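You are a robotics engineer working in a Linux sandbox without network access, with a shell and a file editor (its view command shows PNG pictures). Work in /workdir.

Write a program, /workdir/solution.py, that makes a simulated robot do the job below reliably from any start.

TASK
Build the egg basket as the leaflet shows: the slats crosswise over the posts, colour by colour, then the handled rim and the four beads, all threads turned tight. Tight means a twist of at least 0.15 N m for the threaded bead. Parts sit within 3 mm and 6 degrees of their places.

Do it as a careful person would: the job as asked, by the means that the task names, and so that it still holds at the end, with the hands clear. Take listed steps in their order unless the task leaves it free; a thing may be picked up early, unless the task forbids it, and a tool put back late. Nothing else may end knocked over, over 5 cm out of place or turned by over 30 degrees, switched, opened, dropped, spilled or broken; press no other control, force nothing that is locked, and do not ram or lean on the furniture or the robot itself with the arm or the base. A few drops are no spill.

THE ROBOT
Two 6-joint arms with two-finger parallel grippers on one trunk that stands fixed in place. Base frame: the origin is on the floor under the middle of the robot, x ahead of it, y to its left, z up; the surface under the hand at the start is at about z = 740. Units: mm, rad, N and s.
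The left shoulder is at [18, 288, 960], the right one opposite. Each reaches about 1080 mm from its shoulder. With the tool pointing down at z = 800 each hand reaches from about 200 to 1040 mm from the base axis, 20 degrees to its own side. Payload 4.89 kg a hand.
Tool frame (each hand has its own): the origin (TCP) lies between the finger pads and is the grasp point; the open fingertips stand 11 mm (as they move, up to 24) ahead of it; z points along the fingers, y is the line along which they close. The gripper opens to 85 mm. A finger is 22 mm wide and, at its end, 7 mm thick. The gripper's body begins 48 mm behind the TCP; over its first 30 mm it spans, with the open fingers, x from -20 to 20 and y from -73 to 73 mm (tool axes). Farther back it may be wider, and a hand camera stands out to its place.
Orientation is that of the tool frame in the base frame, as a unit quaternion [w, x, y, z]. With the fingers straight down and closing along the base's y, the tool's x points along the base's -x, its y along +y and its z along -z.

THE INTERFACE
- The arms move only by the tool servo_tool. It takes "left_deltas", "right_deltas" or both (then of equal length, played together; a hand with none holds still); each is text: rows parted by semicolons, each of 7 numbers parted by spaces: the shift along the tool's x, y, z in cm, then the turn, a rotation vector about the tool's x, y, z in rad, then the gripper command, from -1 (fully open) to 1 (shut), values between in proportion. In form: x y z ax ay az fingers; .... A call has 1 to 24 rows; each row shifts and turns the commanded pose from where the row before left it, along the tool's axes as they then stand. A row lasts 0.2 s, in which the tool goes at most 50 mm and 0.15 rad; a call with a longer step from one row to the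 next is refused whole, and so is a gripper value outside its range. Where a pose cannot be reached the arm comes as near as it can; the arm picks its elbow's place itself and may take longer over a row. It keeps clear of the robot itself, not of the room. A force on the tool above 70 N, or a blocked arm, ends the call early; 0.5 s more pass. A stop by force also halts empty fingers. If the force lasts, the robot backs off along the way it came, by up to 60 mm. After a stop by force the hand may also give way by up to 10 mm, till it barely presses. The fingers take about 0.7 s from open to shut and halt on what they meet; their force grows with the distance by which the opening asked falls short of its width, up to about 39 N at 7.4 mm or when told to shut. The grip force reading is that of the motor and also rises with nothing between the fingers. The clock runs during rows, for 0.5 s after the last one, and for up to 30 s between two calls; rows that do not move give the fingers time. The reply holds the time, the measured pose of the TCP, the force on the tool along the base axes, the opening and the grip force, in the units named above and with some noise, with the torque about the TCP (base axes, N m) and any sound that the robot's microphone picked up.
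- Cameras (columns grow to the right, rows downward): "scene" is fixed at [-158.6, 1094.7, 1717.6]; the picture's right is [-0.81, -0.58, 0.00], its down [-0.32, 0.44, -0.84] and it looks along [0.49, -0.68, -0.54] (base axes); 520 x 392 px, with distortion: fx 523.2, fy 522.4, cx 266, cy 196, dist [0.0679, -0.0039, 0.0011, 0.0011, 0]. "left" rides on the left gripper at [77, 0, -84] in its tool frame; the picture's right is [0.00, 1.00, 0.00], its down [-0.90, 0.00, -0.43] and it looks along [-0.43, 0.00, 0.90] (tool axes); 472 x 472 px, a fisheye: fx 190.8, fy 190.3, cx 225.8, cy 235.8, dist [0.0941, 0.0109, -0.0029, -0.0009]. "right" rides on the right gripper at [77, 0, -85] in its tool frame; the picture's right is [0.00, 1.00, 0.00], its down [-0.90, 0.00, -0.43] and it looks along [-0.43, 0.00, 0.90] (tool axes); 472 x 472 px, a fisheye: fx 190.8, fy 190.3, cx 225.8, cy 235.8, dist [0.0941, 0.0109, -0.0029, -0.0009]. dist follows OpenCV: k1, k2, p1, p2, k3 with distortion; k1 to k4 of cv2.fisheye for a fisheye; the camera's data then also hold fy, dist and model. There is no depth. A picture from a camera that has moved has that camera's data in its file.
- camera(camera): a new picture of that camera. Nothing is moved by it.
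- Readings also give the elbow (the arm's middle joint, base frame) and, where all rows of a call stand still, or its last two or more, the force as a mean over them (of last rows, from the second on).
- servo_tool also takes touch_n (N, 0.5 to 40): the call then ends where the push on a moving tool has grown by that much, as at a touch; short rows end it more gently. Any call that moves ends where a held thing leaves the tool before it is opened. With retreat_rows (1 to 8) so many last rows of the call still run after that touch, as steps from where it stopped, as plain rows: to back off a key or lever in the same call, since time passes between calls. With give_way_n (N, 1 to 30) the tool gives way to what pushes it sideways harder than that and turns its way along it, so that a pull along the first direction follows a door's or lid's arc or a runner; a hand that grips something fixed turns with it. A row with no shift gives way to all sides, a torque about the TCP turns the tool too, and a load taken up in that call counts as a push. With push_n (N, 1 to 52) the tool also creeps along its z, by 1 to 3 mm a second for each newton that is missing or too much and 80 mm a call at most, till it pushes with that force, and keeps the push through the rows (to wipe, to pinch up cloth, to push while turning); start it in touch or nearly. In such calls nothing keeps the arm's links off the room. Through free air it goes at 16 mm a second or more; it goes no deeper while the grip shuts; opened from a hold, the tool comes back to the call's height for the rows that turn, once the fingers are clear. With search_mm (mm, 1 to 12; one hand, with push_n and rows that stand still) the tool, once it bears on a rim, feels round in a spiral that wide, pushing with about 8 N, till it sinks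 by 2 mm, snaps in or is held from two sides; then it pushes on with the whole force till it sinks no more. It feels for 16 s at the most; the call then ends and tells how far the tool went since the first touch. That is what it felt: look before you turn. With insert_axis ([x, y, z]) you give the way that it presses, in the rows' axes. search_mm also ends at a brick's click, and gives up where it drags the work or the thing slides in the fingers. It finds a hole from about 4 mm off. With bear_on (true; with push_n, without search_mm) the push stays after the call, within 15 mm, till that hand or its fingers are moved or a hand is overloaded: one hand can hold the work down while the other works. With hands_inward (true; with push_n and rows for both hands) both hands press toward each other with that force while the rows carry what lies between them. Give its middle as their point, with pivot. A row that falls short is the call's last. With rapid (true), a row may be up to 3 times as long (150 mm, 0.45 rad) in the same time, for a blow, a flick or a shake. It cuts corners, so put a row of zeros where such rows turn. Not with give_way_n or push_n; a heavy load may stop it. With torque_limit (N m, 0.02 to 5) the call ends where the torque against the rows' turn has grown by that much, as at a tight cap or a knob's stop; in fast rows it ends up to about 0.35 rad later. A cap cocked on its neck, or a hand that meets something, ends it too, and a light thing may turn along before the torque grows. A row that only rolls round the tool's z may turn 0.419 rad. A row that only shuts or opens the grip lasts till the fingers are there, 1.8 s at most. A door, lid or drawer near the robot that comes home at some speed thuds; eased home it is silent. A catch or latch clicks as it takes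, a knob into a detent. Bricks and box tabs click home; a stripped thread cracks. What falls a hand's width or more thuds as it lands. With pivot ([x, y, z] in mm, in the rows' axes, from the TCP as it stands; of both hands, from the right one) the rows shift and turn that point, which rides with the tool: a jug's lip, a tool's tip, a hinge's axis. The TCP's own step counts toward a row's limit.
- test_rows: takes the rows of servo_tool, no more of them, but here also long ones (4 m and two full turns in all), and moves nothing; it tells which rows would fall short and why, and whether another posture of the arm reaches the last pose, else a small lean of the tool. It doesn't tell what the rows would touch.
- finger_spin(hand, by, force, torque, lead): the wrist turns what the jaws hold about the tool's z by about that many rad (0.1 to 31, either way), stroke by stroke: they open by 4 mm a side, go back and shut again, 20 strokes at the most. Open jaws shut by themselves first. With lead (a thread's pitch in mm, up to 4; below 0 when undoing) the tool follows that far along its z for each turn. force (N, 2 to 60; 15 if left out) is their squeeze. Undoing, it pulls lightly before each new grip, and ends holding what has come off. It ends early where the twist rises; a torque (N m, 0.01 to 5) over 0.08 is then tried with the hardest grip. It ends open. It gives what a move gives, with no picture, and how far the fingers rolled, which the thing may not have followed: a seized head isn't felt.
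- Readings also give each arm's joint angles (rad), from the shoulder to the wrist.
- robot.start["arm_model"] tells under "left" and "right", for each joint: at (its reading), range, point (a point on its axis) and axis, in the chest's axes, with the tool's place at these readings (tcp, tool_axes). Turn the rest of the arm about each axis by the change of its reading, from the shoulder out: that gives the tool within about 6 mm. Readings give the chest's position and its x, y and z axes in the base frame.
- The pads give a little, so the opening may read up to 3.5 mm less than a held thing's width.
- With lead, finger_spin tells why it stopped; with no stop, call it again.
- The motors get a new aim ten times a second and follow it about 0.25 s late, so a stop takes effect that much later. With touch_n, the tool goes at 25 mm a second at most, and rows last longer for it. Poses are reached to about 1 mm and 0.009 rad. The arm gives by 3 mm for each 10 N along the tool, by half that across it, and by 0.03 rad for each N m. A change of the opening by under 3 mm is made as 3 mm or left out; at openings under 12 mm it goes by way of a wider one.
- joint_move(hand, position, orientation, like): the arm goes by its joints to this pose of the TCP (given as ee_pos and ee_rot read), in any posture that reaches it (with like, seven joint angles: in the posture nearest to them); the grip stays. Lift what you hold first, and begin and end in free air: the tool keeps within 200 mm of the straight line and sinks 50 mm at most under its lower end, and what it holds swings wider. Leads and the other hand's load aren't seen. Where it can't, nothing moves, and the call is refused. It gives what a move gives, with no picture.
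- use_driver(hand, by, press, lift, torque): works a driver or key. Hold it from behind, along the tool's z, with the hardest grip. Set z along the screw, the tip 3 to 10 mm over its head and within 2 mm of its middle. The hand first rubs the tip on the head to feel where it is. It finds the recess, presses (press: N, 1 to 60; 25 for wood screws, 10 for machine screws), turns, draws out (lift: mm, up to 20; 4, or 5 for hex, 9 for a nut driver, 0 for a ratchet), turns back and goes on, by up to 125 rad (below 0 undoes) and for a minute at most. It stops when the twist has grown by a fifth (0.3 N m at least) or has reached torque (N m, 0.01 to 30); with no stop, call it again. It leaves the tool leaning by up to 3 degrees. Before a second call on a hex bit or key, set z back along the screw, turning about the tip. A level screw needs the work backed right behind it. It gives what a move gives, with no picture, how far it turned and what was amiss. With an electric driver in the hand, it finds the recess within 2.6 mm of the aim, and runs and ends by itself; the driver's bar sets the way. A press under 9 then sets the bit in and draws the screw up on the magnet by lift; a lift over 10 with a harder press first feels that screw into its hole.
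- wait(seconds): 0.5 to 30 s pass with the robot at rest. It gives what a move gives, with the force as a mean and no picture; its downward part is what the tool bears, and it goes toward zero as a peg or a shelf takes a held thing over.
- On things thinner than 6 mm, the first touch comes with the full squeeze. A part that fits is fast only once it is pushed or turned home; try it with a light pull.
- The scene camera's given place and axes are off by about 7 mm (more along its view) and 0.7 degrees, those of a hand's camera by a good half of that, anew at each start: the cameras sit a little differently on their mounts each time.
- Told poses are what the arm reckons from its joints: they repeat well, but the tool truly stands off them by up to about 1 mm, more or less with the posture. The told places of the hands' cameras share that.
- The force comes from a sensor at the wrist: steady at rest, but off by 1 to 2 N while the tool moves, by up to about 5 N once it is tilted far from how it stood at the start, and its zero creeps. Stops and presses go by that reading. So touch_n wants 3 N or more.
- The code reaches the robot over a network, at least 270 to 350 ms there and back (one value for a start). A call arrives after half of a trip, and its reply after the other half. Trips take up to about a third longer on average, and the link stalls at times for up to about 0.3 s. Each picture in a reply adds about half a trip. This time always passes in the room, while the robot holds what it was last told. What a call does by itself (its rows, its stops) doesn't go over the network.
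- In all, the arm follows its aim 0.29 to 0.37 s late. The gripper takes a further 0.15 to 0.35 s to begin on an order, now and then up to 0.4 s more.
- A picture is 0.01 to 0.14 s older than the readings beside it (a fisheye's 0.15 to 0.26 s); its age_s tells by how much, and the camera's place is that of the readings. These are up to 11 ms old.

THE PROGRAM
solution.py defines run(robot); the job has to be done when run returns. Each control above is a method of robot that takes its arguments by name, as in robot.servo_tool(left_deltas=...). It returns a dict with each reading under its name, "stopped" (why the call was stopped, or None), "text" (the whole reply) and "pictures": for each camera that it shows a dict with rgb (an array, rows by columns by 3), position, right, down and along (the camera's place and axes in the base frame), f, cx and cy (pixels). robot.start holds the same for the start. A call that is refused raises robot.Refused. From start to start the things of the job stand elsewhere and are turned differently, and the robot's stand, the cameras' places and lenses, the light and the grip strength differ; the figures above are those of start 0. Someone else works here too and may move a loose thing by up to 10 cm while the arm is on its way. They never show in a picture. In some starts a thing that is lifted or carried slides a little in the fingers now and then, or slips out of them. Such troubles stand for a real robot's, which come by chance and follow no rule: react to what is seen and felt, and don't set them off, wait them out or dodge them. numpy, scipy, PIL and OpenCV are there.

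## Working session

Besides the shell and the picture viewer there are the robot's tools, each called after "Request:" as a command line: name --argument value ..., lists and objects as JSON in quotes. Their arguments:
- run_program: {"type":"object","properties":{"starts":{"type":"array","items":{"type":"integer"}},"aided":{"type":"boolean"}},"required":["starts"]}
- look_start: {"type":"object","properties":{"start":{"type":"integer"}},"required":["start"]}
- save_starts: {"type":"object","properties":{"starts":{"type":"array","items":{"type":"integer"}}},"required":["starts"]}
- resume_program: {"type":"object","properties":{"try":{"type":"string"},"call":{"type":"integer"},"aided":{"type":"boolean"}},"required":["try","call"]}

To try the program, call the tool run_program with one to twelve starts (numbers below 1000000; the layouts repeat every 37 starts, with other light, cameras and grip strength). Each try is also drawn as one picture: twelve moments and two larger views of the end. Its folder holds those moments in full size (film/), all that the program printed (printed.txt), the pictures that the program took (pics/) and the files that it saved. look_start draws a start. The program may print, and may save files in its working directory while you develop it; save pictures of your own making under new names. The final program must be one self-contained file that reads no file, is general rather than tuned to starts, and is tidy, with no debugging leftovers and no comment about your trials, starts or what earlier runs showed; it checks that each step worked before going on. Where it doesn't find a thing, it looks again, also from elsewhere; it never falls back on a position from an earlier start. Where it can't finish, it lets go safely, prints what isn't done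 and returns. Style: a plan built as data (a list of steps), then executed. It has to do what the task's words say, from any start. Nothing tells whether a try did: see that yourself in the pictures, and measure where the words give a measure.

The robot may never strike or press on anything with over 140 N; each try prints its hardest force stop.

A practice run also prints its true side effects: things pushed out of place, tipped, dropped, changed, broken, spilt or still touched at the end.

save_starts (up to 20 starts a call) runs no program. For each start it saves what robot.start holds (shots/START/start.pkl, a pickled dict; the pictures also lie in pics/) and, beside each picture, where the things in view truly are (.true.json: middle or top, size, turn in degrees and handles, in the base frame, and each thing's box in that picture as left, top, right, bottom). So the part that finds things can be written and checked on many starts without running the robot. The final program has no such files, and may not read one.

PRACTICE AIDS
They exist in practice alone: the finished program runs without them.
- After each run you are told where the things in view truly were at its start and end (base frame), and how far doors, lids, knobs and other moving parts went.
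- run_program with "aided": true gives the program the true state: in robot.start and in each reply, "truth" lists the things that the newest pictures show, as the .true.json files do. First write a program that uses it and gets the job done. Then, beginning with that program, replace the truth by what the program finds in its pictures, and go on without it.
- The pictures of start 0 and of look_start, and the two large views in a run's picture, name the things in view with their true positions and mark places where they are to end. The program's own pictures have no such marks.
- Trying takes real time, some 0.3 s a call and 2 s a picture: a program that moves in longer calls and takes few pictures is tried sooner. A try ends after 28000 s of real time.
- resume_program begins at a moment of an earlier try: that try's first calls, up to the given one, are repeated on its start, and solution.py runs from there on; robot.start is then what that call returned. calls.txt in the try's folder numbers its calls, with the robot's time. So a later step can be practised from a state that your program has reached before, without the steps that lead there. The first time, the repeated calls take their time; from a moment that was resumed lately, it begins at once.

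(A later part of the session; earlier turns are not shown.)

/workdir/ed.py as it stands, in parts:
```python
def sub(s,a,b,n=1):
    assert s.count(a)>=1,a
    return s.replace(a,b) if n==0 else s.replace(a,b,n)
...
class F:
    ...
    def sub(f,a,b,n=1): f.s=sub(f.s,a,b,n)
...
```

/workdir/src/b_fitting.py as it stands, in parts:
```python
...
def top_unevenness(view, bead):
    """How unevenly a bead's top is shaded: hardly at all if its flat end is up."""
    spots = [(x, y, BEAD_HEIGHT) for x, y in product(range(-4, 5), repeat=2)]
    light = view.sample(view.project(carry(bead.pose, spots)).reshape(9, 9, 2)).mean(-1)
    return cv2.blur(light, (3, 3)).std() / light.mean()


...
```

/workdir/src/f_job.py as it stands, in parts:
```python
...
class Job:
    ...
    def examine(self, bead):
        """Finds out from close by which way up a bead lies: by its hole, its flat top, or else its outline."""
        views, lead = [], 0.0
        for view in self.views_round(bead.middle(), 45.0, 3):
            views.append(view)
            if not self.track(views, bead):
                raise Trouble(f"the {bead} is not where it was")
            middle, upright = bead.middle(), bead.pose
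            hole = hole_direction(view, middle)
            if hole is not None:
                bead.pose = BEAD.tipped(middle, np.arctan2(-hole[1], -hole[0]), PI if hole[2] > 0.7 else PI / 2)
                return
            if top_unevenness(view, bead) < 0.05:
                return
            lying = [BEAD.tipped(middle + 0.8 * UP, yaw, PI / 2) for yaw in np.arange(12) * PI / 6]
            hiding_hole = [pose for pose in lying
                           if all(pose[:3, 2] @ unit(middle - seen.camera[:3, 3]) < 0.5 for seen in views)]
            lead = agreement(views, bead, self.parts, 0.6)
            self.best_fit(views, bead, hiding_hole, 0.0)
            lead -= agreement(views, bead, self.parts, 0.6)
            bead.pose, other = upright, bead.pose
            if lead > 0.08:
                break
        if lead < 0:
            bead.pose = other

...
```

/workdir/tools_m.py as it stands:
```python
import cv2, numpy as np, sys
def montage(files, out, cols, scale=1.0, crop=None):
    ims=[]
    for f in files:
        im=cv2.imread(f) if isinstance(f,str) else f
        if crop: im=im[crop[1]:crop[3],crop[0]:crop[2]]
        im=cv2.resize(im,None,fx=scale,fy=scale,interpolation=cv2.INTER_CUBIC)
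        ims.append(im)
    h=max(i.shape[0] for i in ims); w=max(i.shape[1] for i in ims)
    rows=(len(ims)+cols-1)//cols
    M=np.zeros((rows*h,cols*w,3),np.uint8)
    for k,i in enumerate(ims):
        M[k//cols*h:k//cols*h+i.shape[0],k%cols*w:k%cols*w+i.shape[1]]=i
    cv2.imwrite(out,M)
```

```bash
cd /workdir && cat x_spy.py e2.py faults.txt; cat ed.py
```

```text
import pickle, traceback
_D=open('diag.txt','w'); _R=[None]
def brief(T): return '(%.1f %.1f %.1f|%s)'%(*T[:3,3],' '.join('%.1f'%v for v in np.degrees(turn_of(T))))
def diag(*a): print('[%d %.0f]'%(len(_R[0].log),_R[0].t),*a,file=_D,flush=True)
class Spy:
    def __init__(s,robot): s.r=robot; s.start=robot.start; s.Refused=robot.Refused; s.log=[]; s.t=0; _R[0]=s; s.states={}
    def __getattr__(s,n):
        f=getattr(s.r,n)
        def g(**k):
            o=f(**k); s.t=o.get('t',s.t)
            c=dict(o); c['pictures']={a:{x:y for x,y in p.items() if x!='rgb'} for a,p in o.get('pictures',{}).items()}
            s.log.append((n,k,c))
            if o.get('stopped'): diag('  stop',o['stopped'].split(';')[0][11:].replace('the force on the tool changed by as much as was asked','TOUCH').replace('the torque grew by the amount asked','TORQUE'))
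            extra=[l for l in o['text'].split('\n') if l and not l.startswith(('left','right','chest','t:','stopped','taken'))]
            if extra: diag('  TEXT',extra)
            return o
        return g
def _wrap(name,after):
    f=getattr(Job,name)
    def g(self,*a,**k):
        try: r=f(self,*a,**k)
        except Trouble as e:
            if not getattr(e,'told',0): e.told=1; diag('TROUBLE in',name,':',e,*(('%.2f'%_held[0],brief(_held[1])) if 'slid' in str(e) else ()))
            raise
        m=after(self,r,*a)
        if m: diag(' ',name,m)
        return r
    setattr(Job,name,g)
_ag=agreement; _last=[0]
def agreement(*a,**k):
    _last.append(_ag(*a,**k))
    if a[1].holder: _held[0]=_last[-1]; _held[1]=a[1].pose
    return _last[-1]
_held=[0,np.eye(4)]
_tr=Job.track
def _track(j,v,p):
    n=len(_last); r=_tr(j,v,p); diag('  track',p,r,np.round(_last[n:],2),brief(p.pose)); return r
Job.track=_track
_wrap('find_parts',lambda j,r: ' '.join('%s(%.0f %.0f)'%(p.colour[:2],*p.pose[:2,3]) for p in j.parts if p.base is None)+' ag '+' '.join('%.2f'%_ag(j.views,p,j.parts) for p in j.parts if p.base is None))
_wrap('find_board',lambda j,r,s: '%s %.2f'%(brief(j.board.pose),_ag(j.views,j.board,[])))
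_wrap('sketch_parts',lambda j,r: str(len(j.parts)))
_wrap('feel_table',lambda j,r: '%.2f'%j.table.height)
_wrap('calibrate',lambda j,r,h: '%s %.2f'%(' '.join('%.4g'%v for v in h.mount_error.round(4)),_last[-1]))
_wrap('take',lambda j,r,t: '%s %s w%.1f f%s in %s'%(t.hand.name,t.part,t.hand.opening,t.hand.force,brief(t.part.pose)))
_wrap('sight',lambda j,r,h,p,*a: '%s %.2f'%(brief(p.pose),_held[0]))
_wrap('check_seated',lambda j,r,h,p: '%.2f'%_last[-1])
_wrap('tighten',lambda j,r,h,s: '%s %s zero %.3f %s roll %.2f turns %s'%(h.name,r,np.median(j.idle_twists[h][-10:]),[c[h.name+'_torque'][2] for n,k,c in _R[0].log[-14:] if k.get(h.name+'_deltas','').count(';')==3],turn_of(inverse(s)@h.pose)[2],np.round(list(j.turns.values()),1)))
_wrap('check_basket',lambda j,r: '%s %s'%([round(float(b.pose[2,3]),1) for b in j.tight],np.round(_last[-5:],2)))
_wrap('find_stray',lambda j,r,s,sh,c: '%s %s ag %s'%(c,(r.shape is SLAT_ON_EDGE,brief(r.pose)) if r else None,np.round(_last[-7:],2)))
_wrap('examine',lambda j,r,b: '%s lean %.0f ag %s'%(b.middle().round(),np.degrees(lean_of(b.pose)),np.round([_last[-1]],2)))
for _n in('set_right','make_ready','put_on','set_down','screw_down','mount','relocate','place_board','recover','survey'): _wrap(_n,lambda *a:None)
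_lg=Job.let_go
def _let_go(j,h,p,pose,base=None):
    diag('  let_go',p,'off',brief(inverse(pose if base is None else base.pose@pose)@p.place()),h.force); _lg(j,h,p,pose,base)
Job.let_go=_let_go
def _state(j):
    P=j.parts
    return dict(err=[h.mount_error for h in j.hands],aim=[h.aim for h in j.hands],asked=[h.asked for h in j.hands],height=j.table.height,foreign=None if j.table.foreign is None else j.table.foreign.astype(np.float16),
        parts=[(p.shape.name,p.colour,p.pose.copy(),p.base is not None,j.turns.get(p)) for p in P],surveys=j.surveys,board=j.board is not None)
_co=Job.carry_out
def _carry_out(j,step,*a):
    diag('STEP',step.name); j.step=step.name; _R[0].states[len(_R[0].log)]=(step.name,_state(j))
    if STOP_AT and step.name.startswith(STOP_AT): return False
    return _co(j,step,*a)
Job.carry_out=_carry_out
STOP_AT=None
_run=run
def run(robot):
    robot=Spy(robot)
    if RESUME: return _resume(robot)
    pickle.dump({k:v for k,v in robot.start.items()},open('start.pkl','wb'))
    try: _run(robot)
    except Exception: diag(traceback.format_exc()); raise
    finally: pickle.dump((robot.log,robot.states),open('log2.pkl','wb'))

RESUME=EXPERIMENT=None
def _resume(robot):
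    d='/workdir/runs/'+RESUME[0]; robot.start=pickle.load(open(d+'/start.pkl','rb')); name,st=pickle.load(open(d+'/log2.pkl','rb'))[1][RESUME[1]]
    j=Job(robot); o=robot.wait(seconds=.5)
    for h,e,a,k in zip(j.hands,st['err'],st['aim'],st['asked']): h.note(o); h.aim=a; h.asked=k; h.mount_error=e
    j.table.height=st['height']; j.table.foreign=st['foreign'].astype(float); j.surveys=st['surveys']
    sh={x.name:x for x in(BOARD,SLAT,RIM,BEAD)}
    j.table.parts=[Part(sh[n],c,p) for n,c,p,b,t in st['parts']]; j.board=[p for p in j.parts if p.shape is BOARD][0]
    for p,q in zip(j.parts,st['parts']):
        if q[3]: p.base=j.board
        if q[4] is not None: j.turns[p]=q[4]
    plan=make_plan(j); plan=plan[[x.name for x in plan].index(name):]
    try:
        if EXPERIMENT and not EXPERIMENT(j): return
        for step in plan:
            if not j.carry_out(step): break
        j.withdraw()
    except Exception: diag(traceback.format_exc()); raise
    finally: pickle.dump((robot.log,robot.states),open('log2.pkl','wb'))
STOP_AT=None
FAULTS=eval(open('/workdir/faults.txt').read())
_po=Job.put_on
def _put_on(j,h,p,seat):
    if not hasattr(j,'faults'):
        key=[n for n in FAULTS if length(np.array(pickle.load(open(f'/workdir/shots/{n}/start.pkl','rb'))['left_ee_pos'])-j.robot.start['left_ee_pos'])<2]
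        j.faults=list(FAULTS[key[0]]) if key else []
    f=next((f for f in j.faults if f[0] in j.step),None)
    if f is None: return _po(j,h,p,seat)
    j.faults.remove(f); _,where,(x,y,z),(yaw,pitch,roll)=f; T=j.table.height
    if where=='seat':
        out=np.sign(seat[:2,3]) if p.shape is BEAD else np.sign(np.round(seat[:2,3]))
        if p.shape is BEAD: base=j.board.pose@frame((*(out*(x,y)),STUD_TOP+z-seat[2,3]))@seat
        elif p.shape is RIM: base=j.board.pose@frame((x,y*h.side,STUD_TOP+z-seat[2,3]))@seat
        else: base=j.board.pose@frame((*(out*y),STUD_TOP+z-seat[2,3]))@seat@flat(x,0,0)
    elif where=='part':
        o=min([q for q in j.loose() if q is not p and q.shape is not RIM],key=lambda q:length(q.pose[:2,3]-(680,150*h.side)))
        base=flat(*o.pose[:2,3],T+z,wrap(yaw_of(o.pose)+yaw-yaw_of(p.place()),PI)+yaw_of(p.place()))@flat(x,y,0); yaw=0
    else: base=raised(j.handy_places(p,[h],(650+x,250*h.side+y))[0],z)
    goal=base@p.shape.tipped(p.shape.middle,yaw,pitch,roll); tool=goal@inverse(p.pose)
    j.travel(h,tool); h.go(tool,pace=15); diag('FAULT',f,brief(goal)); h.grip(h.opening+22); h.go(backed(h.aim,35),pace=10); h.grip(0)
    raise Trouble('injected')
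Job.put_on=_put_on
{1:[('first yellow','seat',(6,0,8),(0,0,0)),('second pink','seat',(0,-52,26),(.5,0,0)),('rim','part',(52,0,70),(0,0,0)),('near left','seat',(3,3,6),(0,0,0)),('far left','seat',(0,15,12),(0,0,0))],
 2:[('second green','seat',(0,1.5,26),(0,0,0)),('second yellow','seat',(0,-15,26),(0,0,0)),('first pink','seat',(0,-8,26),(0,0,0)),('rim','seat',(0,75,26),(0,0,0))],
 3:[('first green','seat',(0,0,26),(0,.2,0)),('second pink','seat',(0,-10,26),(0,0,0)),('far right','seat',(.3,0,6),(0,0,0)),('near right','seat',(0,0,1),(0,0,0))],
 4:[('first yellow','seat',(0,-30,50),(.8,0,0)),('second pink','seat',(2,0,6),(0,0,0)),('rim','seat',(0,30,26),(0,0,0)),('far left','seat',(-1.5,-1.5,6),(0,0,0))],
 5:[('second yellow','seat',(0,40,60),(1.2,0,0)),('first pink','seat',(0,2.5,6),(0,0,0)),('rim','seat',(1.5,1,26),(0,0,0)),('near left','seat',(0,6,12),(0,0,0))],
 7:[('first pink','seat',(40,0,26),(0,0,0)),('rim','seat',(0,110,26),(0,0,0)),('far right','seat',(0,-8,12),(0,0,0))]}
def sub(s,a,b,n=1):
    assert s.count(a)>=1,a
    return s.replace(a,b) if n==0 else s.replace(a,b,n)
def between(s,a,b): return s[s.index(a):s.index(b,s.index(a))]
class F:
    def __init__(f,k):
        import glob; f.p=glob.glob(f'/workdir/src/{k}_*.py')[0] if len(k)==1 else k
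    def __enter__(f): f.s=open(f.p).read(); return f
    def __exit__(f,t,*a):
        if t is None: open(f.p,'w').write(f.s)
    def sub(f,a,b,n=1): f.s=sub(f.s,a,b,n)
    def span(f,a,b,new): f.s=sub(f.s,between(f.s,a,b),new)
```

```bash
cd /workdir && python3 - <<'E'
from ed import *
with F('f') as f: f.sub("top_unevenness(view, bead) < 0.05","top_unevenness(view, bead) < 0.07")
E
grep -n "def top_unevenness" -A22 src/b_fitting.py; cp -r src tmp/src_v23; ./build.sh "x_spy.py e2.py"
```

```text
191:def top_unevenness(view, bead):
192-    """How unevenly a bead's top is shaded: hardly at all if its flat end is up."""
193-    spots = [(x, y, BEAD_HEIGHT) for x, y in product(range(-4, 5), repeat=2)]
194-    light = view.sample(view.project(carry(bead.pose, spots)).reshape(9, 9, 2)).mean(-1)
195-    return cv2.blur(light, (3, 3)).std() / light.mean()
196-
197-
198-MOUNT_SLACK = np.array([4.0, 4.0, 4.0, 0.008, 0.008, 0.008])
199-ON_TABLE = np.array([5.0, 5.0, 0.3, 0.0, 0.0, 0.08])
200-ASTRAY = np.array([5.0, 5.0, 5.0, 0.1, 0.1, 0.08])
```

Request:
run_program --starts '[1,2,3,4,5,7]' --aided true

```text
start 1: the program ran to its end; ended at 2114 s after 839 calls; force stops 0; side effects: basket bead3 on the floor; picture: runs/027_start1/film.png
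truly, at the start (base frame, mm): basket floor board middle [692.0, -56.0, 771.0], turned -102.0 degrees; basket slat middle [596.0, 55.0, 746.0], turned 178.0 degrees; basket slat middle [642.0, -382.0, 746.0], turned -166.0 degrees; basket slat middle [711.0, -179.0, 746.0], turned 8.0 degrees; basket slat middle [562.0, 175.0, 746.0], turned 57.0 degrees; basket slat middle [776.0, 65.0, 746.0], turned 5.0 degrees; basket slat middle [686.0, -276.0, 746.0], turned 31.0 degrees; handled basket rim middle [870.0, 205.0, 789.0], turned -91.0 degrees; threaded bead middle [821.0, -112.0, 752.0], turned -132.0 degrees; threaded bead middle [840.0, -196.0, 752.0], turned 120.0 degrees; threaded bead middle [804.0, -366.0, 752.0], turned -38.0 degrees; threaded bead middle [872.0, -266.0, 752.0], turned 14.0 degrees
truly, at the end (base frame, mm): basket floor board middle [572.0, -58.0, 771.0], turned -179.0 degrees; basket slat middle [573.0, -110.0, 755.0], turned -179.0 degrees; basket slat middle [571.0, -6.0, 755.0], turned -179.0 degrees; basket slat middle [520.0, -58.0, 767.0], turned 91.0 degrees; basket slat middle [624.0, -56.0, 767.0], turned -89.0 degrees; basket slat middle [573.0, -109.0, 779.0], turned 1.0 degrees; basket slat middle [571.0, -5.0, 779.0], turned 1.0 degrees; handled basket rim middle [572.0, -58.0, 834.0], turned -179.0 degrees; threaded bead middle [623.0, -4.0, 811.0], turned -135.0 degrees; threaded bead middle [625.0, -108.0, 811.0], turned -160.0 degrees; threaded bead middle [519.0, -7.0, 811.0], turned -42.0 degrees; pincushion middle [713.0, 590.0, 758.0], turned 90.0 degrees
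lay the first yellow slat: injected
lay the second pink slat: injected
put on the handled rim: injected
start the near left bead: injected
start the far left bead: injected
start the near right bead: no blue bead is to be seen
start the near right bead: no blue bead is to be seen
start the near right bead: no blue bead is to be seen
start the near right bead: no blue bead is to be seen
start the near right bead: neither hand can get at the stray blue bead
start the near right bead: no blue bead is to be seen
start the near right bead: no blue bead is to be seen
start the near right bead: no blue bead is to be seen
start the near right bead: no blue bead is to be seen
start the near right bead: no blue bead is to be seen
start the near right bead: the blue bead is not where it was
start the near right bead: no blue bead is to be seen
Not done: start the near right bead; tighten the near left and far right beads; tighten the far left and near right beads; check the finished basket

start 2: the program ran to its end; ended at 1548 s after 597 calls; force stops 0; side effects: none; picture: runs/027_start2/film.png
truly, at the start (base frame, mm): basket floor board middle [888.0, 37.0, 771.0], turned -173.0 degrees; basket slat middle [609.0, 75.0, 746.0], turned 80.0 degrees; basket slat middle [697.0, -319.0, 746.0], turned -127.0 degrees; basket slat middle [714.0, -105.0, 746.0], turned 154.0 degrees; basket slat middle [690.0, 310.0, 746.0], turned 145.0 degrees; basket slat middle [712.0, 161.0, 746.0], turned -19.0 degrees; basket slat middle [779.0, -219.0, 746.0], turned -6.0 degrees; handled basket rim middle [906.0, 264.0, 789.0], turned -86.0 degrees; threaded bead middle [818.0, -80.0, 752.0], turned 160.0 degrees; threaded bead middle [899.0, -118.0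, 752.0], turned -107.0 degrees; threaded bead middle [935.0, -232.0, 752.0], turned 150.0 degrees; threaded bead middle [951.0, -77.0, 752.0], turned -66.0 degrees
truly, at the end (base frame, mm): basket floor board middle [486.0, 58.0, 771.0], turned 177.0 degrees; basket slat middle [483.0, 6.0, 755.0], turned 177.0 degrees; basket slat middle [489.0, 110.0, 755.0], turned 177.0 degrees; basket slat middle [538.0, 55.0, 767.0], turned -93.0 degrees; basket slat middle [433.0, 60.0, 767.0], turned 87.0 degrees; basket slat middle [489.0, 110.0, 779.0], turned -3.0 degrees; basket slat middle [483.0, 6.0, 779.0], turned -3.0 degrees; handled basket rim middle [486.0, 58.0, 834.0], turned -3.0 degrees; threaded bead middle [436.0, 112.0, 805.0], turned 92.0 degrees; threaded bead middle [540.0, 107.0, 805.0], turned 174.0 degrees; threaded bead middle [535.0, 3.0, 805.0], turned -140.0 degrees; threaded bead middle [432.0, 8.0, 805.0], turned -48.0 degrees
lay the second green slat: injected
lay the second yellow slat: injected
lay the first pink slat: the left arm did not get through: stopped in row 4 (left hand): the held thing left the tool; the commanded pose is now the measured one
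put on the handled rim: injected
start the far left bead: the blue bead is not where it was
The basket is built and all four beads are tight.

start 3: the program ran to its end; ended at 1290 s after 520 calls; force stops 0; side effects: none; picture: runs/027_start3/film.png
truly, at the start (base frame, mm): basket floor board middle [767.0, -82.0, 771.0], turned -93.0 degrees; basket slat middle [634.0, -53.0, 746.0], turned -121.0 degrees; basket slat middle [770.0, -404.0, 746.0], turned -14.0 degrees; basket slat middle [652.0, -199.0, 746.0], turned -17.0 degrees; basket slat middle [650.0, 156.0, 746.0], turned 17.0 degrees; basket slat middle [783.0, 29.0, 746.0], turned 1.0 degrees; basket slat middle [750.0, -265.0, 746.0], turned -11.0 degrees; handled basket rim middle [957.0, 88.0, 789.0], turned -89.0 degrees; threaded bead middle [908.0, -91.0, 752.0], turned 61.0 degrees; threaded bead middle [882.0, -202.0, 752.0], turned -43.0 degrees; threaded bead middle [889.0, -396.0, 752.0], turned -103.0 degrees; threaded bead middle [873.0, -327.0, 752.0], turned -105.0 degrees
truly, at the end (base frame, mm): basket floor board middle [510.0, 12.0, 771.0], turned -2.0 degrees; basket slat middle [509.0, -40.0, 755.0], turned 178.0 degrees; basket slat middle [512.0, 64.0, 755.0], turned -2.0 degrees; basket slat middle [459.0, 14.0, 767.0], turned 88.0 degrees; basket slat middle [563.0, 10.0, 767.0], turned -92.0 degrees; basket slat middle [508.0, -40.0, 779.0], turned -2.0 degrees; basket slat middle [513.0, 64.0, 779.0], turned -2.0 degrees; handled basket rim middle [511.0, 12.0, 834.0], turned -2.0 degrees; threaded bead middle [456.0, -38.0, 805.0], turned 94.0 degrees; threaded bead middle [564.0, 62.0, 805.0], turned -149.0 degrees; threaded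 bead middle [460.0, 66.0, 805.0], turned -166.0 degrees; threaded bead middle [560.0, -42.0, 805.0], turned -37.0 degrees
lay the first green slat: injected
lay the second pink slat: injected
lay the second pink slat: the right arm did not get through: stopped in row 6 (right hand): the held thing left the tool; the commanded pose is now the measured one
start the far right bead: injected
start the near right bead: injected
The basket is built and all four beads are tight.

start 4: the program ran to its end; ended at 2105 s after 733 calls; force stops 0; side effects: none; picture: runs/027_start4/film.png
truly, at the start (base frame, mm): basket floor board middle [703.0, 0.0, 771.0], turned 41.0 degrees; basket slat middle [832.0, 161.0, 746.0], turned -6.0 degrees; basket slat middle [817.0, -234.0, 746.0], turned -179.0 degrees; basket slat middle [762.0, -137.0, 746.0], turned -2.0 degrees; basket slat middle [759.0, 382.0, 746.0], turned 136.0 degrees; basket slat middle [708.0, 231.0, 746.0], turned -164.0 degrees; basket slat middle [754.0, -190.0, 746.0], turned -4.0 degrees; handled basket rim middle [1003.0, 281.0, 789.0], turned 6.0 degrees; threaded bead middle [856.0, 24.0, 752.0], turned 143.0 degrees; threaded bead middle [894.0, -35.0, 752.0], turned -24.0 degrees; threaded bead middle [958.0, -191.0, 752.0], turned -158.0 degrees; threaded bead middle [966.0, -105.0, 752.0], turned 109.0 degrees
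truly, at the end (base frame, mm): basket floor board middle [613.0, 32.0, 771.0], turned 28.0 degrees; basket slat middle [590.0, 78.0, 755.0], turned 27.0 degrees; basket slat middle [638.0, -14.0, 755.0], turned -152.0 degrees; basket slat middle [660.0, 55.0, 767.0], turned 118.0 degrees; basket slat middle [567.0, 7.0, 767.0], turned 118.0 degrees; basket slat middle [589.0, 78.0, 779.0], turned -153.0 degrees; basket slat middle [638.0, -15.0, 779.0], turned 28.0 degrees; handled basket rim middle [614.0, 31.0, 834.0], turned 28.0 degrees; threaded bead middle [543.0, 54.0, 811.0], turned 144.0 degrees; threaded bead middle [684.0, 10.0, 811.0], turned 82.0 degrees; threaded bead middle [958.0, -191.0, 752.0], turned -158.0 degrees; threaded bead middle [614.0, 46.0, 762.0], turned -33.0 degrees; pincushion middle [813.0, 640.0, 758.0], turned 90.0 degrees
set the floor board in place: the wood board slipped out of the fingers
lay the first yellow slat: injected
lay the second pink slat: injected
put on the handled rim: injected
start the far left bead: injected
start the far left bead: neither hand can get at the stray blue bead
start the far left bead: neither hand can get at the stray blue bead
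start the far left bead: neither hand can get at the stray blue bead
start the far left bead: neither hand can get at the stray blue bead
start the far left bead: neither hand can get at the stray blue bead
start the far left bead: neither hand can get at the stray blue bead
start the far left bead: neither hand can get at the stray blue bead
start the far left bead: neither hand can get at the stray blue bead
start the far left bead: neither hand can get at the stray blue bead
start the far left bead: neither hand can get at the stray blue bead
start the far left bead: the fingers closed to 20.3 mm on the blue bead
Not done: start the far left bead; start the near right bead; tighten the near left and far right beads; tighten the far left and near right beads; check the finished basket

start 5: the program ran to its end; ended at 1934 s after 725 calls; force stops 0; side effects: basket bead3 on the floor; picture: runs/027_start5/film.png
truly, at the start (base frame, mm): basket floor board middle [884.0, 60.0, 771.0], turned 180.0 degrees; basket slat middle [685.0, 90.0, 746.0], turned 155.0 degrees; basket slat middle [727.0, -311.0, 746.0], turned 9.0 degrees; basket slat middle [656.0, -122.0, 746.0], turned -24.0 degrees; basket slat middle [654.0, 289.0, 746.0], turned 11.0 degrees; basket slat middle [783.0, 235.0, 746.0], turned -3.0 degrees; basket slat middle [767.0, -224.0, 746.0], turned 6.0 degrees; handled basket rim middle [959.0, 236.0, 789.0], turned 76.0 degrees; threaded bead middle [907.0, -73.0, 752.0], turned 12.0 degrees; threaded bead middle [836.0, -96.0, 752.0], turned 99.0 degrees; threaded bead middle [757.0, -136.0, 752.0], turned -8.0 degrees; threaded bead middle [907.0, -176.0, 752.0], turned -157.0 degrees
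truly, at the end (base frame, mm): basket floor board middle [527.0, 12.0, 771.0], turned 180.0 degrees; basket slat middle [527.0, -40.0, 755.0], turned 180.0 degrees; basket slat middle [528.0, 63.0, 755.0], turned 0.0 degrees; basket slat middle [579.0, 11.0, 767.0], turned 90.0 degrees; basket slat middle [475.0, 12.0, 767.0], turned -91.0 degrees; basket slat middle [527.0, 64.0, 779.0], turned 0.0 degrees; basket slat middle [527.0, -40.0, 779.0], turned 0.0 degrees; handled basket rim middle [528.0, 12.0, 834.0], turned 0.0 degrees; threaded bead middle [579.0, 64.0, 811.0], turned -86.0 degrees; threaded bead middle [475.0, 64.0, 811.0], turned 44.0 degrees; threaded bead middle [192.0, 349.0, 13.0], turned 98.0 degrees; threaded bead middle [579.0, -40.0, 811.0], turned -75.0 degrees
lay the second yellow slat: injected
lay the first pink slat: injected
put on the handled rim: injected
start the near left bead: injected
start the near left bead: the blue bead is not where it was
start the near right bead: no blue bead is to be seen
start the near right bead: the blue bead is not where it was
start the near right bead: no blue bead is to be seen
start the near right bead: no blue bead is to be seen
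start the near right bead: no blue bead is to be seen
start the near right bead: the blue bead is not where it was
start the near right bead: no blue bead is to be seen
start the near right bead: no blue bead is to be seen
start the near right bead: no blue bead is to be seen
start the near right bead: neither hand can get at the stray blue bead
start the near right bead: no blue bead is to be seen
start the near right bead: the blue bead is not where it was
Not done: start the near right bead; tighten the near left and far right beads; tighten the far left and near right beads; check the finished basket

start 7: the program ran to its end; ended at 1787 s after 613 calls; force stops 0; side effects: none; picture: runs/027_start7/film.png
truly, at the start (base frame, mm): basket floor board middle [840.0, 23.0, 771.0], turned 72.0 degrees; basket slat middle [597.0, 96.0, 746.0], turned -110.0 degrees; basket slat middle [705.0, -320.0, 746.0], turned 179.0 degrees; basket slat middle [720.0, -118.0, 746.0], turned 155.0 degrees; basket slat middle [597.0, 309.0, 746.0], turned -5.0 degrees; basket slat middle [750.0, 229.0, 746.0], turned -22.0 degrees; basket slat middle [655.0, -208.0, 746.0], turned -12.0 degrees; handled basket rim middle [935.0, 247.0, 789.0], turned -99.0 degrees; threaded bead middle [830.0, -117.0, 752.0], turned 176.0 degrees; threaded bead middle [919.0, -162.0, 752.0], turned 179.0 degrees; threaded bead middle [803.0, -284.0, 752.0], turned -165.0 degrees; threaded bead middle [866.0, -193.0, 752.0], turned -102.0 degrees
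truly, at the end (base frame, mm): basket floor board middle [542.0, -77.0, 771.0], turned 1.0 degrees; basket slat middle [542.0, -129.0, 755.0], turned -179.0 degrees; basket slat middle [541.0, -25.0, 755.0], turned -179.0 degrees; basket slat middle [594.0, -76.0, 767.0], turned -89.0 degrees; basket slat middle [490.0, -78.0, 767.0], turned -89.0 degrees; basket slat middle [541.0, -26.0, 779.0], turned 1.0 degrees; basket slat middle [542.0, -129.0, 779.0], turned 1.0 degrees; handled basket rim middle [541.0, -78.0, 834.0], turned -179.0 degrees; threaded bead middle [830.0, -117.0, 752.0], turned 176.0 degrees; threaded bead middle [919.0, -162.0, 752.0], turned 179.0 degrees; threaded bead middle [489.0, -26.0, 811.0], turned 138.0 degrees; threaded bead middle [528.0, -59.0, 763.0], turned -71.0 degrees; pincushion middle [763.0, 640.0, 758.0], turned 90.0 degrees
lay the first pink slat: injected
put on the handled rim: injected
start the far right bead: injected
start the far right bead: neither hand can get at the stray blue bead
start the far right bead: neither hand can get at the stray blue bead
start the far right bead: neither hand can get at the stray blue bead
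start the far right bead: neither hand can get at the stray blue bead
start the far right bead: neither hand can get at the stray blue bead
start the far right bead: neither hand can get at the stray blue bead
start the far right bead: neither hand can get at the stray blue bead
start the far right bead: neither hand can get at the stray blue bead
start the far right bead: neither hand can get at the stray blue bead
start the far right bead: neither hand can get at the stray blue bead
start the far right bead: neither hand can get at the stray blue bead
Not done: start the far right bead; start the far left bead; start the near right bead; tighten the near left and far right beads; tighten the far left and near right beads; check the finished basket
```

```bash
cd /workdir && ls runs | tail -12; for n in 1 2 3 4 5 7; do echo == $n; grep -c . runs/027_start$n/diag.txt; grep -i "leant" runs/027_start$n/diag.txt | head; done; for n in 4 7; do echo "== 017 $n"; grep -n "FAULT\|find_stray\|examine\|TROUBLE" runs/017_start$n/diag.txt | cut -c1-220| tail -16; echo "== 027 $n"; grep -n "FAULT\|find_stray\|examine\|TROUBLE" runs/027_start$n/diag.txt | cut -c1-220 | sed -n '5,22p'; done
```

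```text
024_start34
024_start35
025_start27
025_start28
025_start35
026_start27
027_start1
027_start2
027_start3
027_start4
027_start5
027_start7
== 1
258
== 2
224
== 3
194
== 4
226
== 5
217
== 7
187
== 017 4
111:[271 654] TROUBLE in mount : injected
113:[298 730]   find_stray white (False, '(583.5 31.3 794.1|21.2 0.2 0.5)') ag [0.9  0.85 0.88 0.85 0.95 0.74 0.95]
134:[333 806]   examine [856.  26. 751.] lean 0 ag [0.6]
156:[379 888] TROUBLE in check_seated : the blue bead is not on its seat
158:[406 956]   find_stray blue (False, '(543.2 57.3 791.2|0.0 0.0 0.0)') ag [0.3  0.92 0.89 0.89 0.9  0.9  0.9 ]
167:[421 998]   examine [585. 285. 751.] lean 0 ag [0.5]
186:[457 1082]   examine [809. -89. 751.] lean 0 ag [0.6]
207:[499 1176]   examine [ 824. -133.  751.] lean 0 ag [0.66]
211:[509 1202] FAULT ('far left', 'seat', (-1.5, -1.5, 6), (0, 0, 0)) (631.4 55.9 808.2|0.0 0.0 -73.2)
212:[512 1208] TROUBLE in mount : injected
214:[541 1284]   find_stray blue (False, '(615.8 52.2 791.1|0.0 0.0 0.0)') ag [0.96 0.88 0.37 0.92 0.68 0.68 0.68]
225:[565 1365] TROUBLE in examine : the blue bead is not where it was
231:[596 1453]   examine [584. 283. 752.] lean 90 ag [0.73]
239:[613 1503]   examine [583. 287. 751.] lean 180 ag [0.4]
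253:[641 1578]   examine [584. 286. 751.] lean 0 ag [0.63]
272:[677 1662]   examine [ 856. -224.  751.] lean 0 ag [0.5]
== 027 4
99:[228 552] FAULT ('second pink', 'seat', (2, 0, 6), (0, 0, 0)) (589.9 -46.7 808.2|0.0 0.0 -0.1)
100:[231 558] TROUBLE in mount : injected
113:[273 654] FAULT ('rim', 'seat', (0, 30, 26), (0, 0, 0)) (587.5 34.6 828.2|0.0 0.0 0.2)
114:[276 660] TROUBLE in mount : injected
116:[304 741]   find_stray white (False, '(588.3 34.3 794.3|21.0 0.1 0.1)') ag [0.88 0.86 0.88 0.85 0.91 0.72 0.91]
136:[338 818]   examine [856.  25. 751.] lean 0 ag [0.96]
154:[374 904]   examine [810. -89. 751.] lean 0 ag [0.95]
176:[417 997]   examine [ 824. -135.  751.] lean 0 ag [0.92]
180:[427 1023] FAULT ('far left', 'seat', (-1.5, -1.5, 6), (0, 0, 0)) (639.1 55.1 808.2|0.0 0.0 -74.0)
181:[430 1030] TROUBLE in mount : injected
183:[460 1105]   find_stray blue (False, '(595.8 17.7 748.3|0.0 0.0 0.0)') ag [0.91 0.92 0.33 0.88 0.62 0.62 0.62]
185:[460 1105] TROUBLE in set_right : neither hand can get at the stray blue bead
187:[487 1204]   find_stray blue (False, '(595.7 17.6 748.1|0.0 0.0 0.0)') ag [0.62 0.88 0.26 0.87 0.59 0.59 0.59]
189:[487 1204] TROUBLE in set_right : neither hand can get at the stray blue bead
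191:[514 1303]   find_stray blue (False, '(595.8 17.7 748.3|0.0 0.0 0.0)') ag [0.59 0.82 0.22 0.88 0.61 0.61 0.61]
193:[514 1303] TROUBLE in set_right : neither hand can get at the stray blue bead
195:[541 1402]   find_stray blue (False, '(595.8 17.7 748.2|0.0 0.0 0.0)') ag [0.61 0.91 0.29 0.93 0.62 0.62 0.62]
197:[541 1402] TROUBLE in set_right : neither hand can get at the stray blue bead
== 017 7
166:[398 917]   examine [ 586. -285.  752.] lean 0 ag [0.42]
179:[421 976]   examine [ 867. -193.  752.] lean 0 ag [0.66]
183:[431 1002] FAULT ('far right', 'seat', (0, -8, 12), (0, 0, 0)) (590.7 -117.8 815.0|0.0 0.0 104.9)
184:[434 1007] TROUBLE in mount : injected
188:[456 1056]   examine [ 830. -117.  752.] lean 0 ag [0.69]
193:[467 1081] TROUBLE in sight : the basket is not where it was
197:[498 1158]   find_stray blue (False, '(585.3 -211.0 740.0|0.0 0.0 0.0)') ag [0.91 0.53 0.39 0.61 0.94 0.94 0.94]
200:[501 1173]   examine [ 586. -211.  752.] lean 0 ag [0.58]
205:[512 1198] TROUBLE in sight : the basket is not where it was
209:[543 1275]   find_stray blue (False, '(589.5 -100.1 792.7|0.0 0.0 0.0)') ag [0.34 0.92 0.94 0.33 0.76 0.76 0.76]
218:[558 1318]   examine [ 586. -301.  752.] lean 90 ag [0.38]
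226:[574 1361]   examine [ 585. -300.  752.] lean 0 ag [0.5]
231:[585 1386] TROUBLE in sight : the basket is not where it was
238:[614 1461]   examine [ 585. -211.  752.] lean 0 ag [0.48]
253:[641 1523]   examine [ 675. -165.  752.] lean 0 ag [0.74]
266:[664 1576]   examine [ 920. -162.  752.] lean 0 ag [0.68]
== 027 7
106:[238 551]   find_stray white (False, '(546.1 25.4 772.8|1.6 48.4 169.7)') ag [0.95 0.93 0.92 0.92 0.99 0.79 0.99]
126:[273 631]   examine [ 803. -284.  752.] lean 0 ag [0.9]
138:[296 685]   examine [ 867. -193.  752.] lean 0 ag [0.88]
142:[306 711] FAULT ('far right', 'seat', (0, -8, 12), (0, 0, 0)) (593.4 -121.2 814.8|0.0 0.0 103.2)
143:[309 717] TROUBLE in mount : injected
145:[338 787]   find_stray blue (False, '(528.6 -59.3 750.0|0.0 0.0 0.0)') ag [0.36 0.95 0.92 0.32 0.69 0.69 0.69]
147:[338 787] TROUBLE in set_right : neither hand can get at the stray blue bead
149:[365 883]   find_stray blue (False, '(527.6 -59.8 750.2|0.0 0.0 0.0)') ag [0.94 0.94 0.56 0.22 0.69 0.69 0.69]
151:[365 883] TROUBLE in set_right : neither hand can get at the stray blue bead
153:[392 978]   find_stray blue (False, '(528.3 -59.3 750.0|0.0 0.0 0.0)') ag [0.91 0.33 0.9  0.94 0.82 0.82 0.82]
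155:[392 978] TROUBLE in set_right : neither hand can get at the stray blue bead
157:[419 1075]   find_stray blue (False, '(528.2 -59.7 749.8|0.0 0.0 0.0)') ag [0.3  0.92 0.93 0.29 0.66 0.66 0.66]
159:[419 1075] TROUBLE in set_right : neither hand can get at the stray blue bead
161:[446 1170]   find_stray blue (False, '(528.6 -59.4 749.5|0.0 0.0 0.0)') ag [0.39 0.89 0.9  0.31 0.69 0.69 0.69]
163:[446 1170] TROUBLE in set_right : neither hand can get at the stray blue bead
165:[473 1266]   find_stray blue (False, '(528.5 -59.3 749.7|0.0 0.0 0.0)') ag [0.93 0.31 0.89 0.95 0.73 0.73 0.73]
167:[473 1266] TROUBLE in set_right : neither hand can get at the stray blue bead
169:[500 1360]   find_stray blue (False, '(528.5 -59.6 749.8|0.0 0.0 0.0)') ag [0.93 0.33 0.95 0.93 0.73 0.73 0.73]
```

View /workdir/runs/027_start7/film.png

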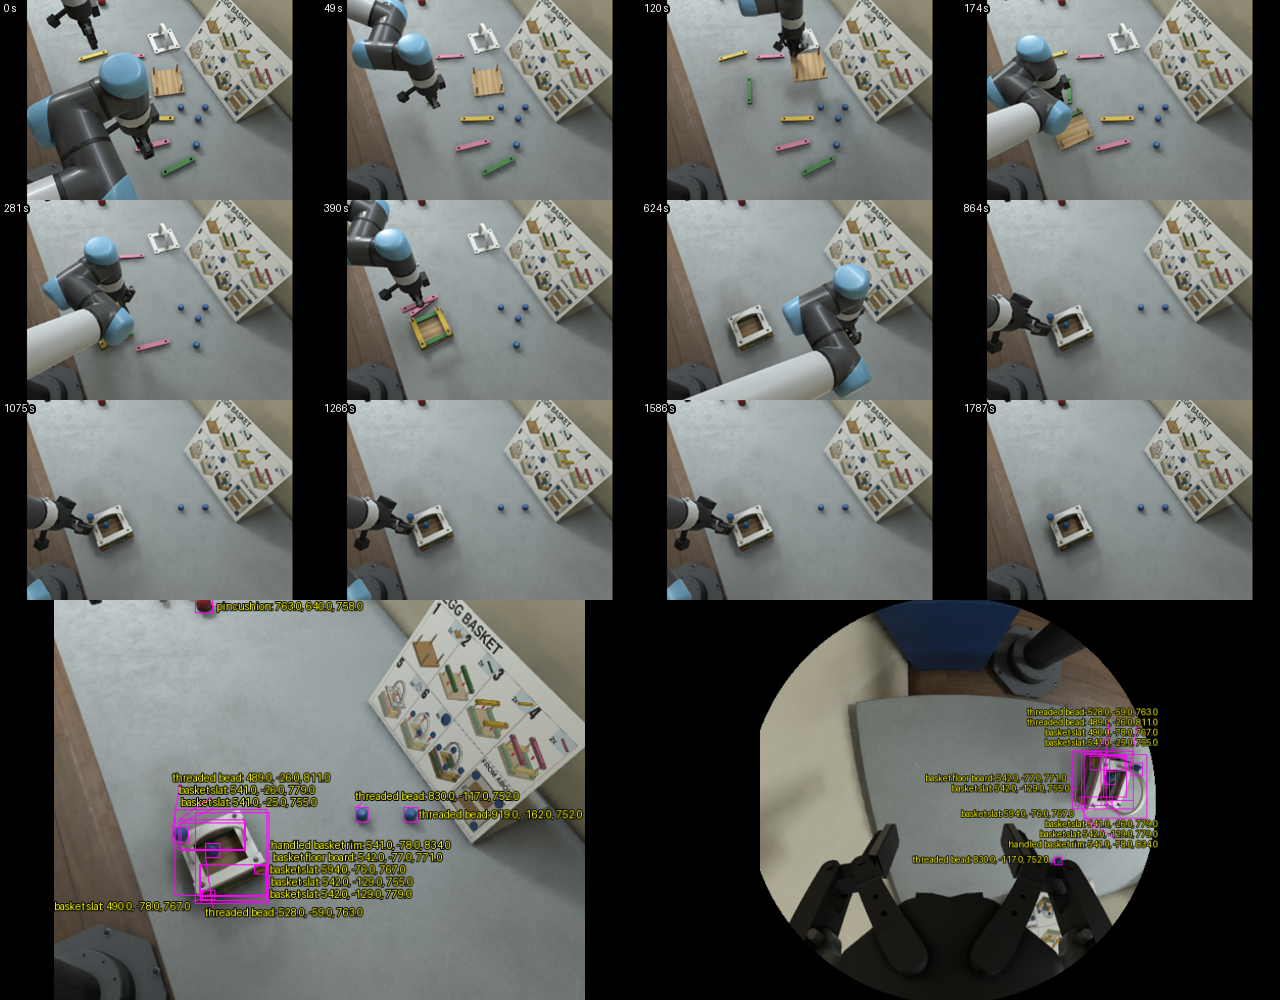

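```bash
cd /workdir && python3 - <<'E'
import glob,re,collections
c=collections.Counter(); n=0
for d in sorted(glob.glob('runs/0[12]*_start*')):
    r=int(d[5:8])
    if r<13 or r in(14,16,20,26): continue
    try: t=open(d+'/printed.txt').read()
    except: continue
    n+=1
    for l in t.split('\n'):
        if 'left the tool' in l or 'slipped' in l or 'slid' in l:
            k='bead' if 'bead' in l.split(':')[0] else 'rim' if 'rim' in l.split(':')[0] else 'slat' if 'slat' in l.split(':')[0] else 'board'
            c[k,'slid' if 'has slid' in l else 'out']+=1
            if k=='bead': print(d,l[:150])
print(n,c)
E
cat replay.py | head -50; cat runs/027_start1/diag.txt | sed -n '/far left bead/,$p' | cut -c1-200 | head -60
```

```text
runs/013_start8 start the far left bead: the right arm did not get through: stopped in row 10 (right hand): the held thing left the tool; the commanded pose is now th
runs/013_start8 start the far left bead: the blue bead has slid in the fingers
runs/015_start6 start the far left bead: the blue bead has slid in the fingers
runs/019_start13 start the near left bead: the blue bead has slid in the fingers
runs/019_start19 start the far right bead: the blue bead has slid in the fingers
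runs/019_start23 start the far right bead: the blue bead has slid in the fingers
runs/022_start20 start the far right bead: the blue bead has slid in the fingers
runs/022_start56 start the near right bead: the blue bead has slid in the fingers
runs/022_start74 start the far left bead: the blue bead has slid in the fingers
89 Counter({('slat', 'out'): 22, ('rim', 'out'): 13, ('bead', 'slid'): 8, ('board', 'out'): 2, ('bead', 'out'): 1})
"""replay(run, upto) -> (ns, job): re-runs the run's own solution on its log; views seen are in ns['SEEN'][call]"""
import os
os.environ['OMP_NUM_THREADS']='1'; os.environ['OPENBLAS_NUM_THREADS']='1'
import pickle, glob, numpy as np, cv2
from PIL import Image
from tools_m import montage
class Halt(BaseException): pass
def replay(run,upto,hook=None,src=None):
    d=f'/workdir/runs/{run}'
    code=src or open(d+'/solution.py').read().split('import pickle, traceback')[0]
    import types,sys
    m=types.ModuleType('sol'); sys.modules['sol']=m; ns=m.__dict__; exec(compile(code,'sol','exec'),ns)
    log,_=pickle.load(open(d+'/log2.pkl','rb')); start=pickle.load(open(d+'/start.pkl','rb'))
    files=[f for f in sorted(glob.glob(d+'/pics/*.png')) if not os.path.basename(f).startswith('000')]
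    class R:
        class Refused(Exception): pass
        def __init__(s): s.start=start; s.n=0; s.k=0
        def __getattr__(s,name):
            def f(**k):
                if hook: hook(ns,job,s.n)
                if s.n>=upto or s.n>=len(log): raise Halt()
                n,kk,c=log[s.n]; s.n+=1
                assert n==name,(s.n,n,name)
                for cam,p in c['pictures'].items():
                    p['rgb']=np.array(Image.open(files[s.k]).convert('RGB')); assert cam in files[s.k]; s.k+=1
                return c
            return f
    r=R(); job=ns['Job'](r); ns['SEEN']={}
    look=ns['Hand'].look
    def lk(h):
        v=look(h); ns['SEEN'][r.n]=v; return v
    ns['Hand'].look=lk
    try:
        for st in ns['make_plan'](job):
            if not job.carry_out(st): break
    except Halt: pass
    return ns,job
def overlay(ns,view,parts,allparts=None,size=600,pad=10,crop=True):
    uv=[];ok=[]
    for p in parts:
        m=ns['Match'](view,p,allparts or parts,1.5)
        if m.count: uv.append(m.pixels(m.points)); ok.append((m.clarity>0)&(abs(m.misses())<.8))
    rgb=np.ascontiguousarray(np.asarray(view.lens['rgb'])[...,::-1])
    if not uv: return cv2.resize(cv2.rotate(rgb,cv2.ROTATE_180),(size,size))
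    uv=np.vstack(uv); ok=np.concatenate(ok)
    c=(uv.max(0)+uv.min(0))/2; h=(uv.max(0)-uv.min(0)).max()/2+pad
    if not crop: c=np.array([236,236.]); h=236
    S=size/2/h
    im=cv2.warpAffine(rgb,np.array([[-S,0,size/2+S*c[0]],[0,-S,size/2+S*c[1]]]),(size,size),flags=cv2.INTER_CUBIC)
    for u,k in zip(size/2-S*(uv-c),ok): cv2.circle(im,tuple(int(round(v)) for v in u),2,(255,0,0) if k else (0,0,255),-1)
[451 1062] STEP start the far left bead
[454 1074]   track blue bead True [0.94] (821.7 -111.1 739.6|0.0 0.0 0.0)
[454 1074]   examine [ 822. -111.  752.] lean 0 ag [0.94]
[457 1079]   track blue bead True [1.] (820.9 -111.2 739.6|0.0 0.0 0.0)
[459 1085]   track blue bead True [0.98] (821.6 -111.1 739.6|0.0 0.0 0.0)
[462 1093]   take right blue bead w25.6 f[ 0.2  0.6 -0.8] in (-0.5 0.7 30.8|0.1 179.7 -0.4)
[464 1099] FAULT ('far left', 'seat', (0, 15, 12), (0, 0, 0)) (622.3 9.9 814.6|0.0 0.0 -73.6)
[467 1104] TROUBLE in mount : injected
[487 1140]   track wood board True [0.93] (571.4 -57.1 739.6|0.0 0.0 1.0)
[496 1173]   find_stray blue None ag [0.98 0.93 0.31 0.87 0.35 0.35 0.35]
[496 1173]   find_parts wo(571 -57) bl(647 126) ag 0.93 0.87
[500 1193]   track blue bead True [0.7  0.29 0.46 0.43 0.35] (648.0 126.0 739.6|0.0 0.0 0.0)
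[500 1193]   examine [648. 126. 752.] lean 90 ag [0.35]
[503 1200]   track blue bead True [1.] (635.5 128.7 751.6|10.9 89.5 -10.9)
[505 1208]   track blue bead True [0.61 0.61 0.31 0.27 0.32] (635.8 128.6 751.6|10.0 89.6 -10.0)
[508 1214]   take left blue bead w25.6 f[-0.3  0.4 -0.5] in (6.5 -0.3 31.0|0.1 -145.8 0.1)
[510 1222]   stop row 12 (left hand): TOUCH
[510 1222]   let_go blue bead off (0.7 -0.6 -0.2|-0.1 -0.0 0.3) [ 0.1 -0.4  0.8]
[513 1226]   track blue bead True [0.95] (584.1 285.9 739.6|0.0 0.0 -15.8)
[516 1236]   track blue bead True [0.95] (584.9 285.9 739.6|0.0 0.0 -15.8)
[516 1236]   examine [585. 286. 752.] lean 0 ag [0.95]
[519 1242]   track blue bead True [1.] (584.3 285.5 739.6|0.0 0.0 14.2)
[521 1248]   track blue bead True [0.97] (584.4 285.7 739.6|0.0 0.0 14.2)
[524 1256]   take left blue bead w25.6 f[ 0.2  0.  -0.4] in (0.6 0.2 31.4|0.3 -179.9 0.4)
[527 1261]   sight (0.8 1.0 31.4|0.3 -179.9 0.4) 0.90
[529 1265]   sight (0.9 1.0 31.4|0.3 -179.9 0.4) 0.89
[531 1269]   stop row 7 (left hand): TOUCH
[532 1271]   let_go blue bead off (0.6 0.7 -0.4|0.1 0.1 -22.7) [-0.5  0.5  3.2]
[536 1277]   track wood board True [0.88] (572.3 -56.6 739.6|0.0 0.0 1.3)
[536 1277]   check_seated 0.83
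[536 1277] STEP start the near right bead
[536 1277] TROUBLE in make_ready : no blue bead is to be seen
[553 1309]   track wood board True [0.91] (571.9 -56.8 739.6|0.0 0.0 1.3)
[562 1343]   find_stray blue None ag [0.91 0.3  0.42 0.37 0.44 0.44 0.44]
[562 1343]   find_parts wo(572 -57) ag 0.90
[562 1343] TROUBLE in make_ready : no blue bead is to be seen
[580 1381]   track wood board True [0.94] (571.9 -56.7 739.6|0.0 0.0 1.2)
[589 1415]   find_stray blue None ag [0.44 0.44 0.94 0.28 0.41 0.41 0.41]
[589 1415]   find_parts wo(572 -57) ag 0.94
[589 1415] TROUBLE in make_ready : no blue bead is to be seen
[607 1453]   track wood board True [0.9] (572.1 -56.7 739.6|0.0 0.0 1.3)
[616 1488]   find_stray blue None ag [0.41 0.9  0.36 0.34 0.43 0.43 0.43]
[616 1488]   find_parts wo(572 -57) ag 0.90
[616 1488] TROUBLE in make_ready : no blue bead is to be seen
[634 1524]   track wood board True [0.92] (571.9 -56.7 739.6|0.0 0.0 1.2)
[643 1557]   find_stray blue (False, '(575.0 -56.7 766.1|0.0 0.0 0.0)') ag [0.43 0.43 0.92 0.36 0.51 0.51 0.51]
[643 1557]   find_parts wo(572 -57) bl(575 -57) ag 0.91 0.26
[643 1557] TROUBLE in set_right : neither hand can get at the stray blue bead
[661 1620]   track wood board True [0.93] (571.7 -56.8 739.6|0.0 0.0 1.2)
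[670 1654]   find_stray blue None ag [0.93 0.44 0.3  0.38 0.42 0.42 0.42]
[670 1654]   find_parts wo(572 -57) ag 0.93
[670 1654] TROUBLE in make_ready : no blue bead is to be seen
[688 1692]   track wood board True [0.93] (571.9 -56.5 739.6|0.0 0.0 1.2)
[697 1726]   find_stray blue None ag [0.42 0.42 0.93 0.31 0.3  0.3  0.3 ]
[697 1726]   find_parts wo(572 -56) ag 0.93
[697 1726] TROUBLE in make_ready : no blue bead is to be seen
[715 1764]   track wood board True [0.94] (571.8 -56.8 739.6|0.0 0.0 1.2)
[724 1798]   find_stray blue None ag [0.3  0.3  0.94 0.31 0.4  0.4  0.4 ]
[724 1798]   find_parts wo(572 -57) ag 0.93
[724 1798] TROUBLE in make_ready : no blue bead is to be seen
```

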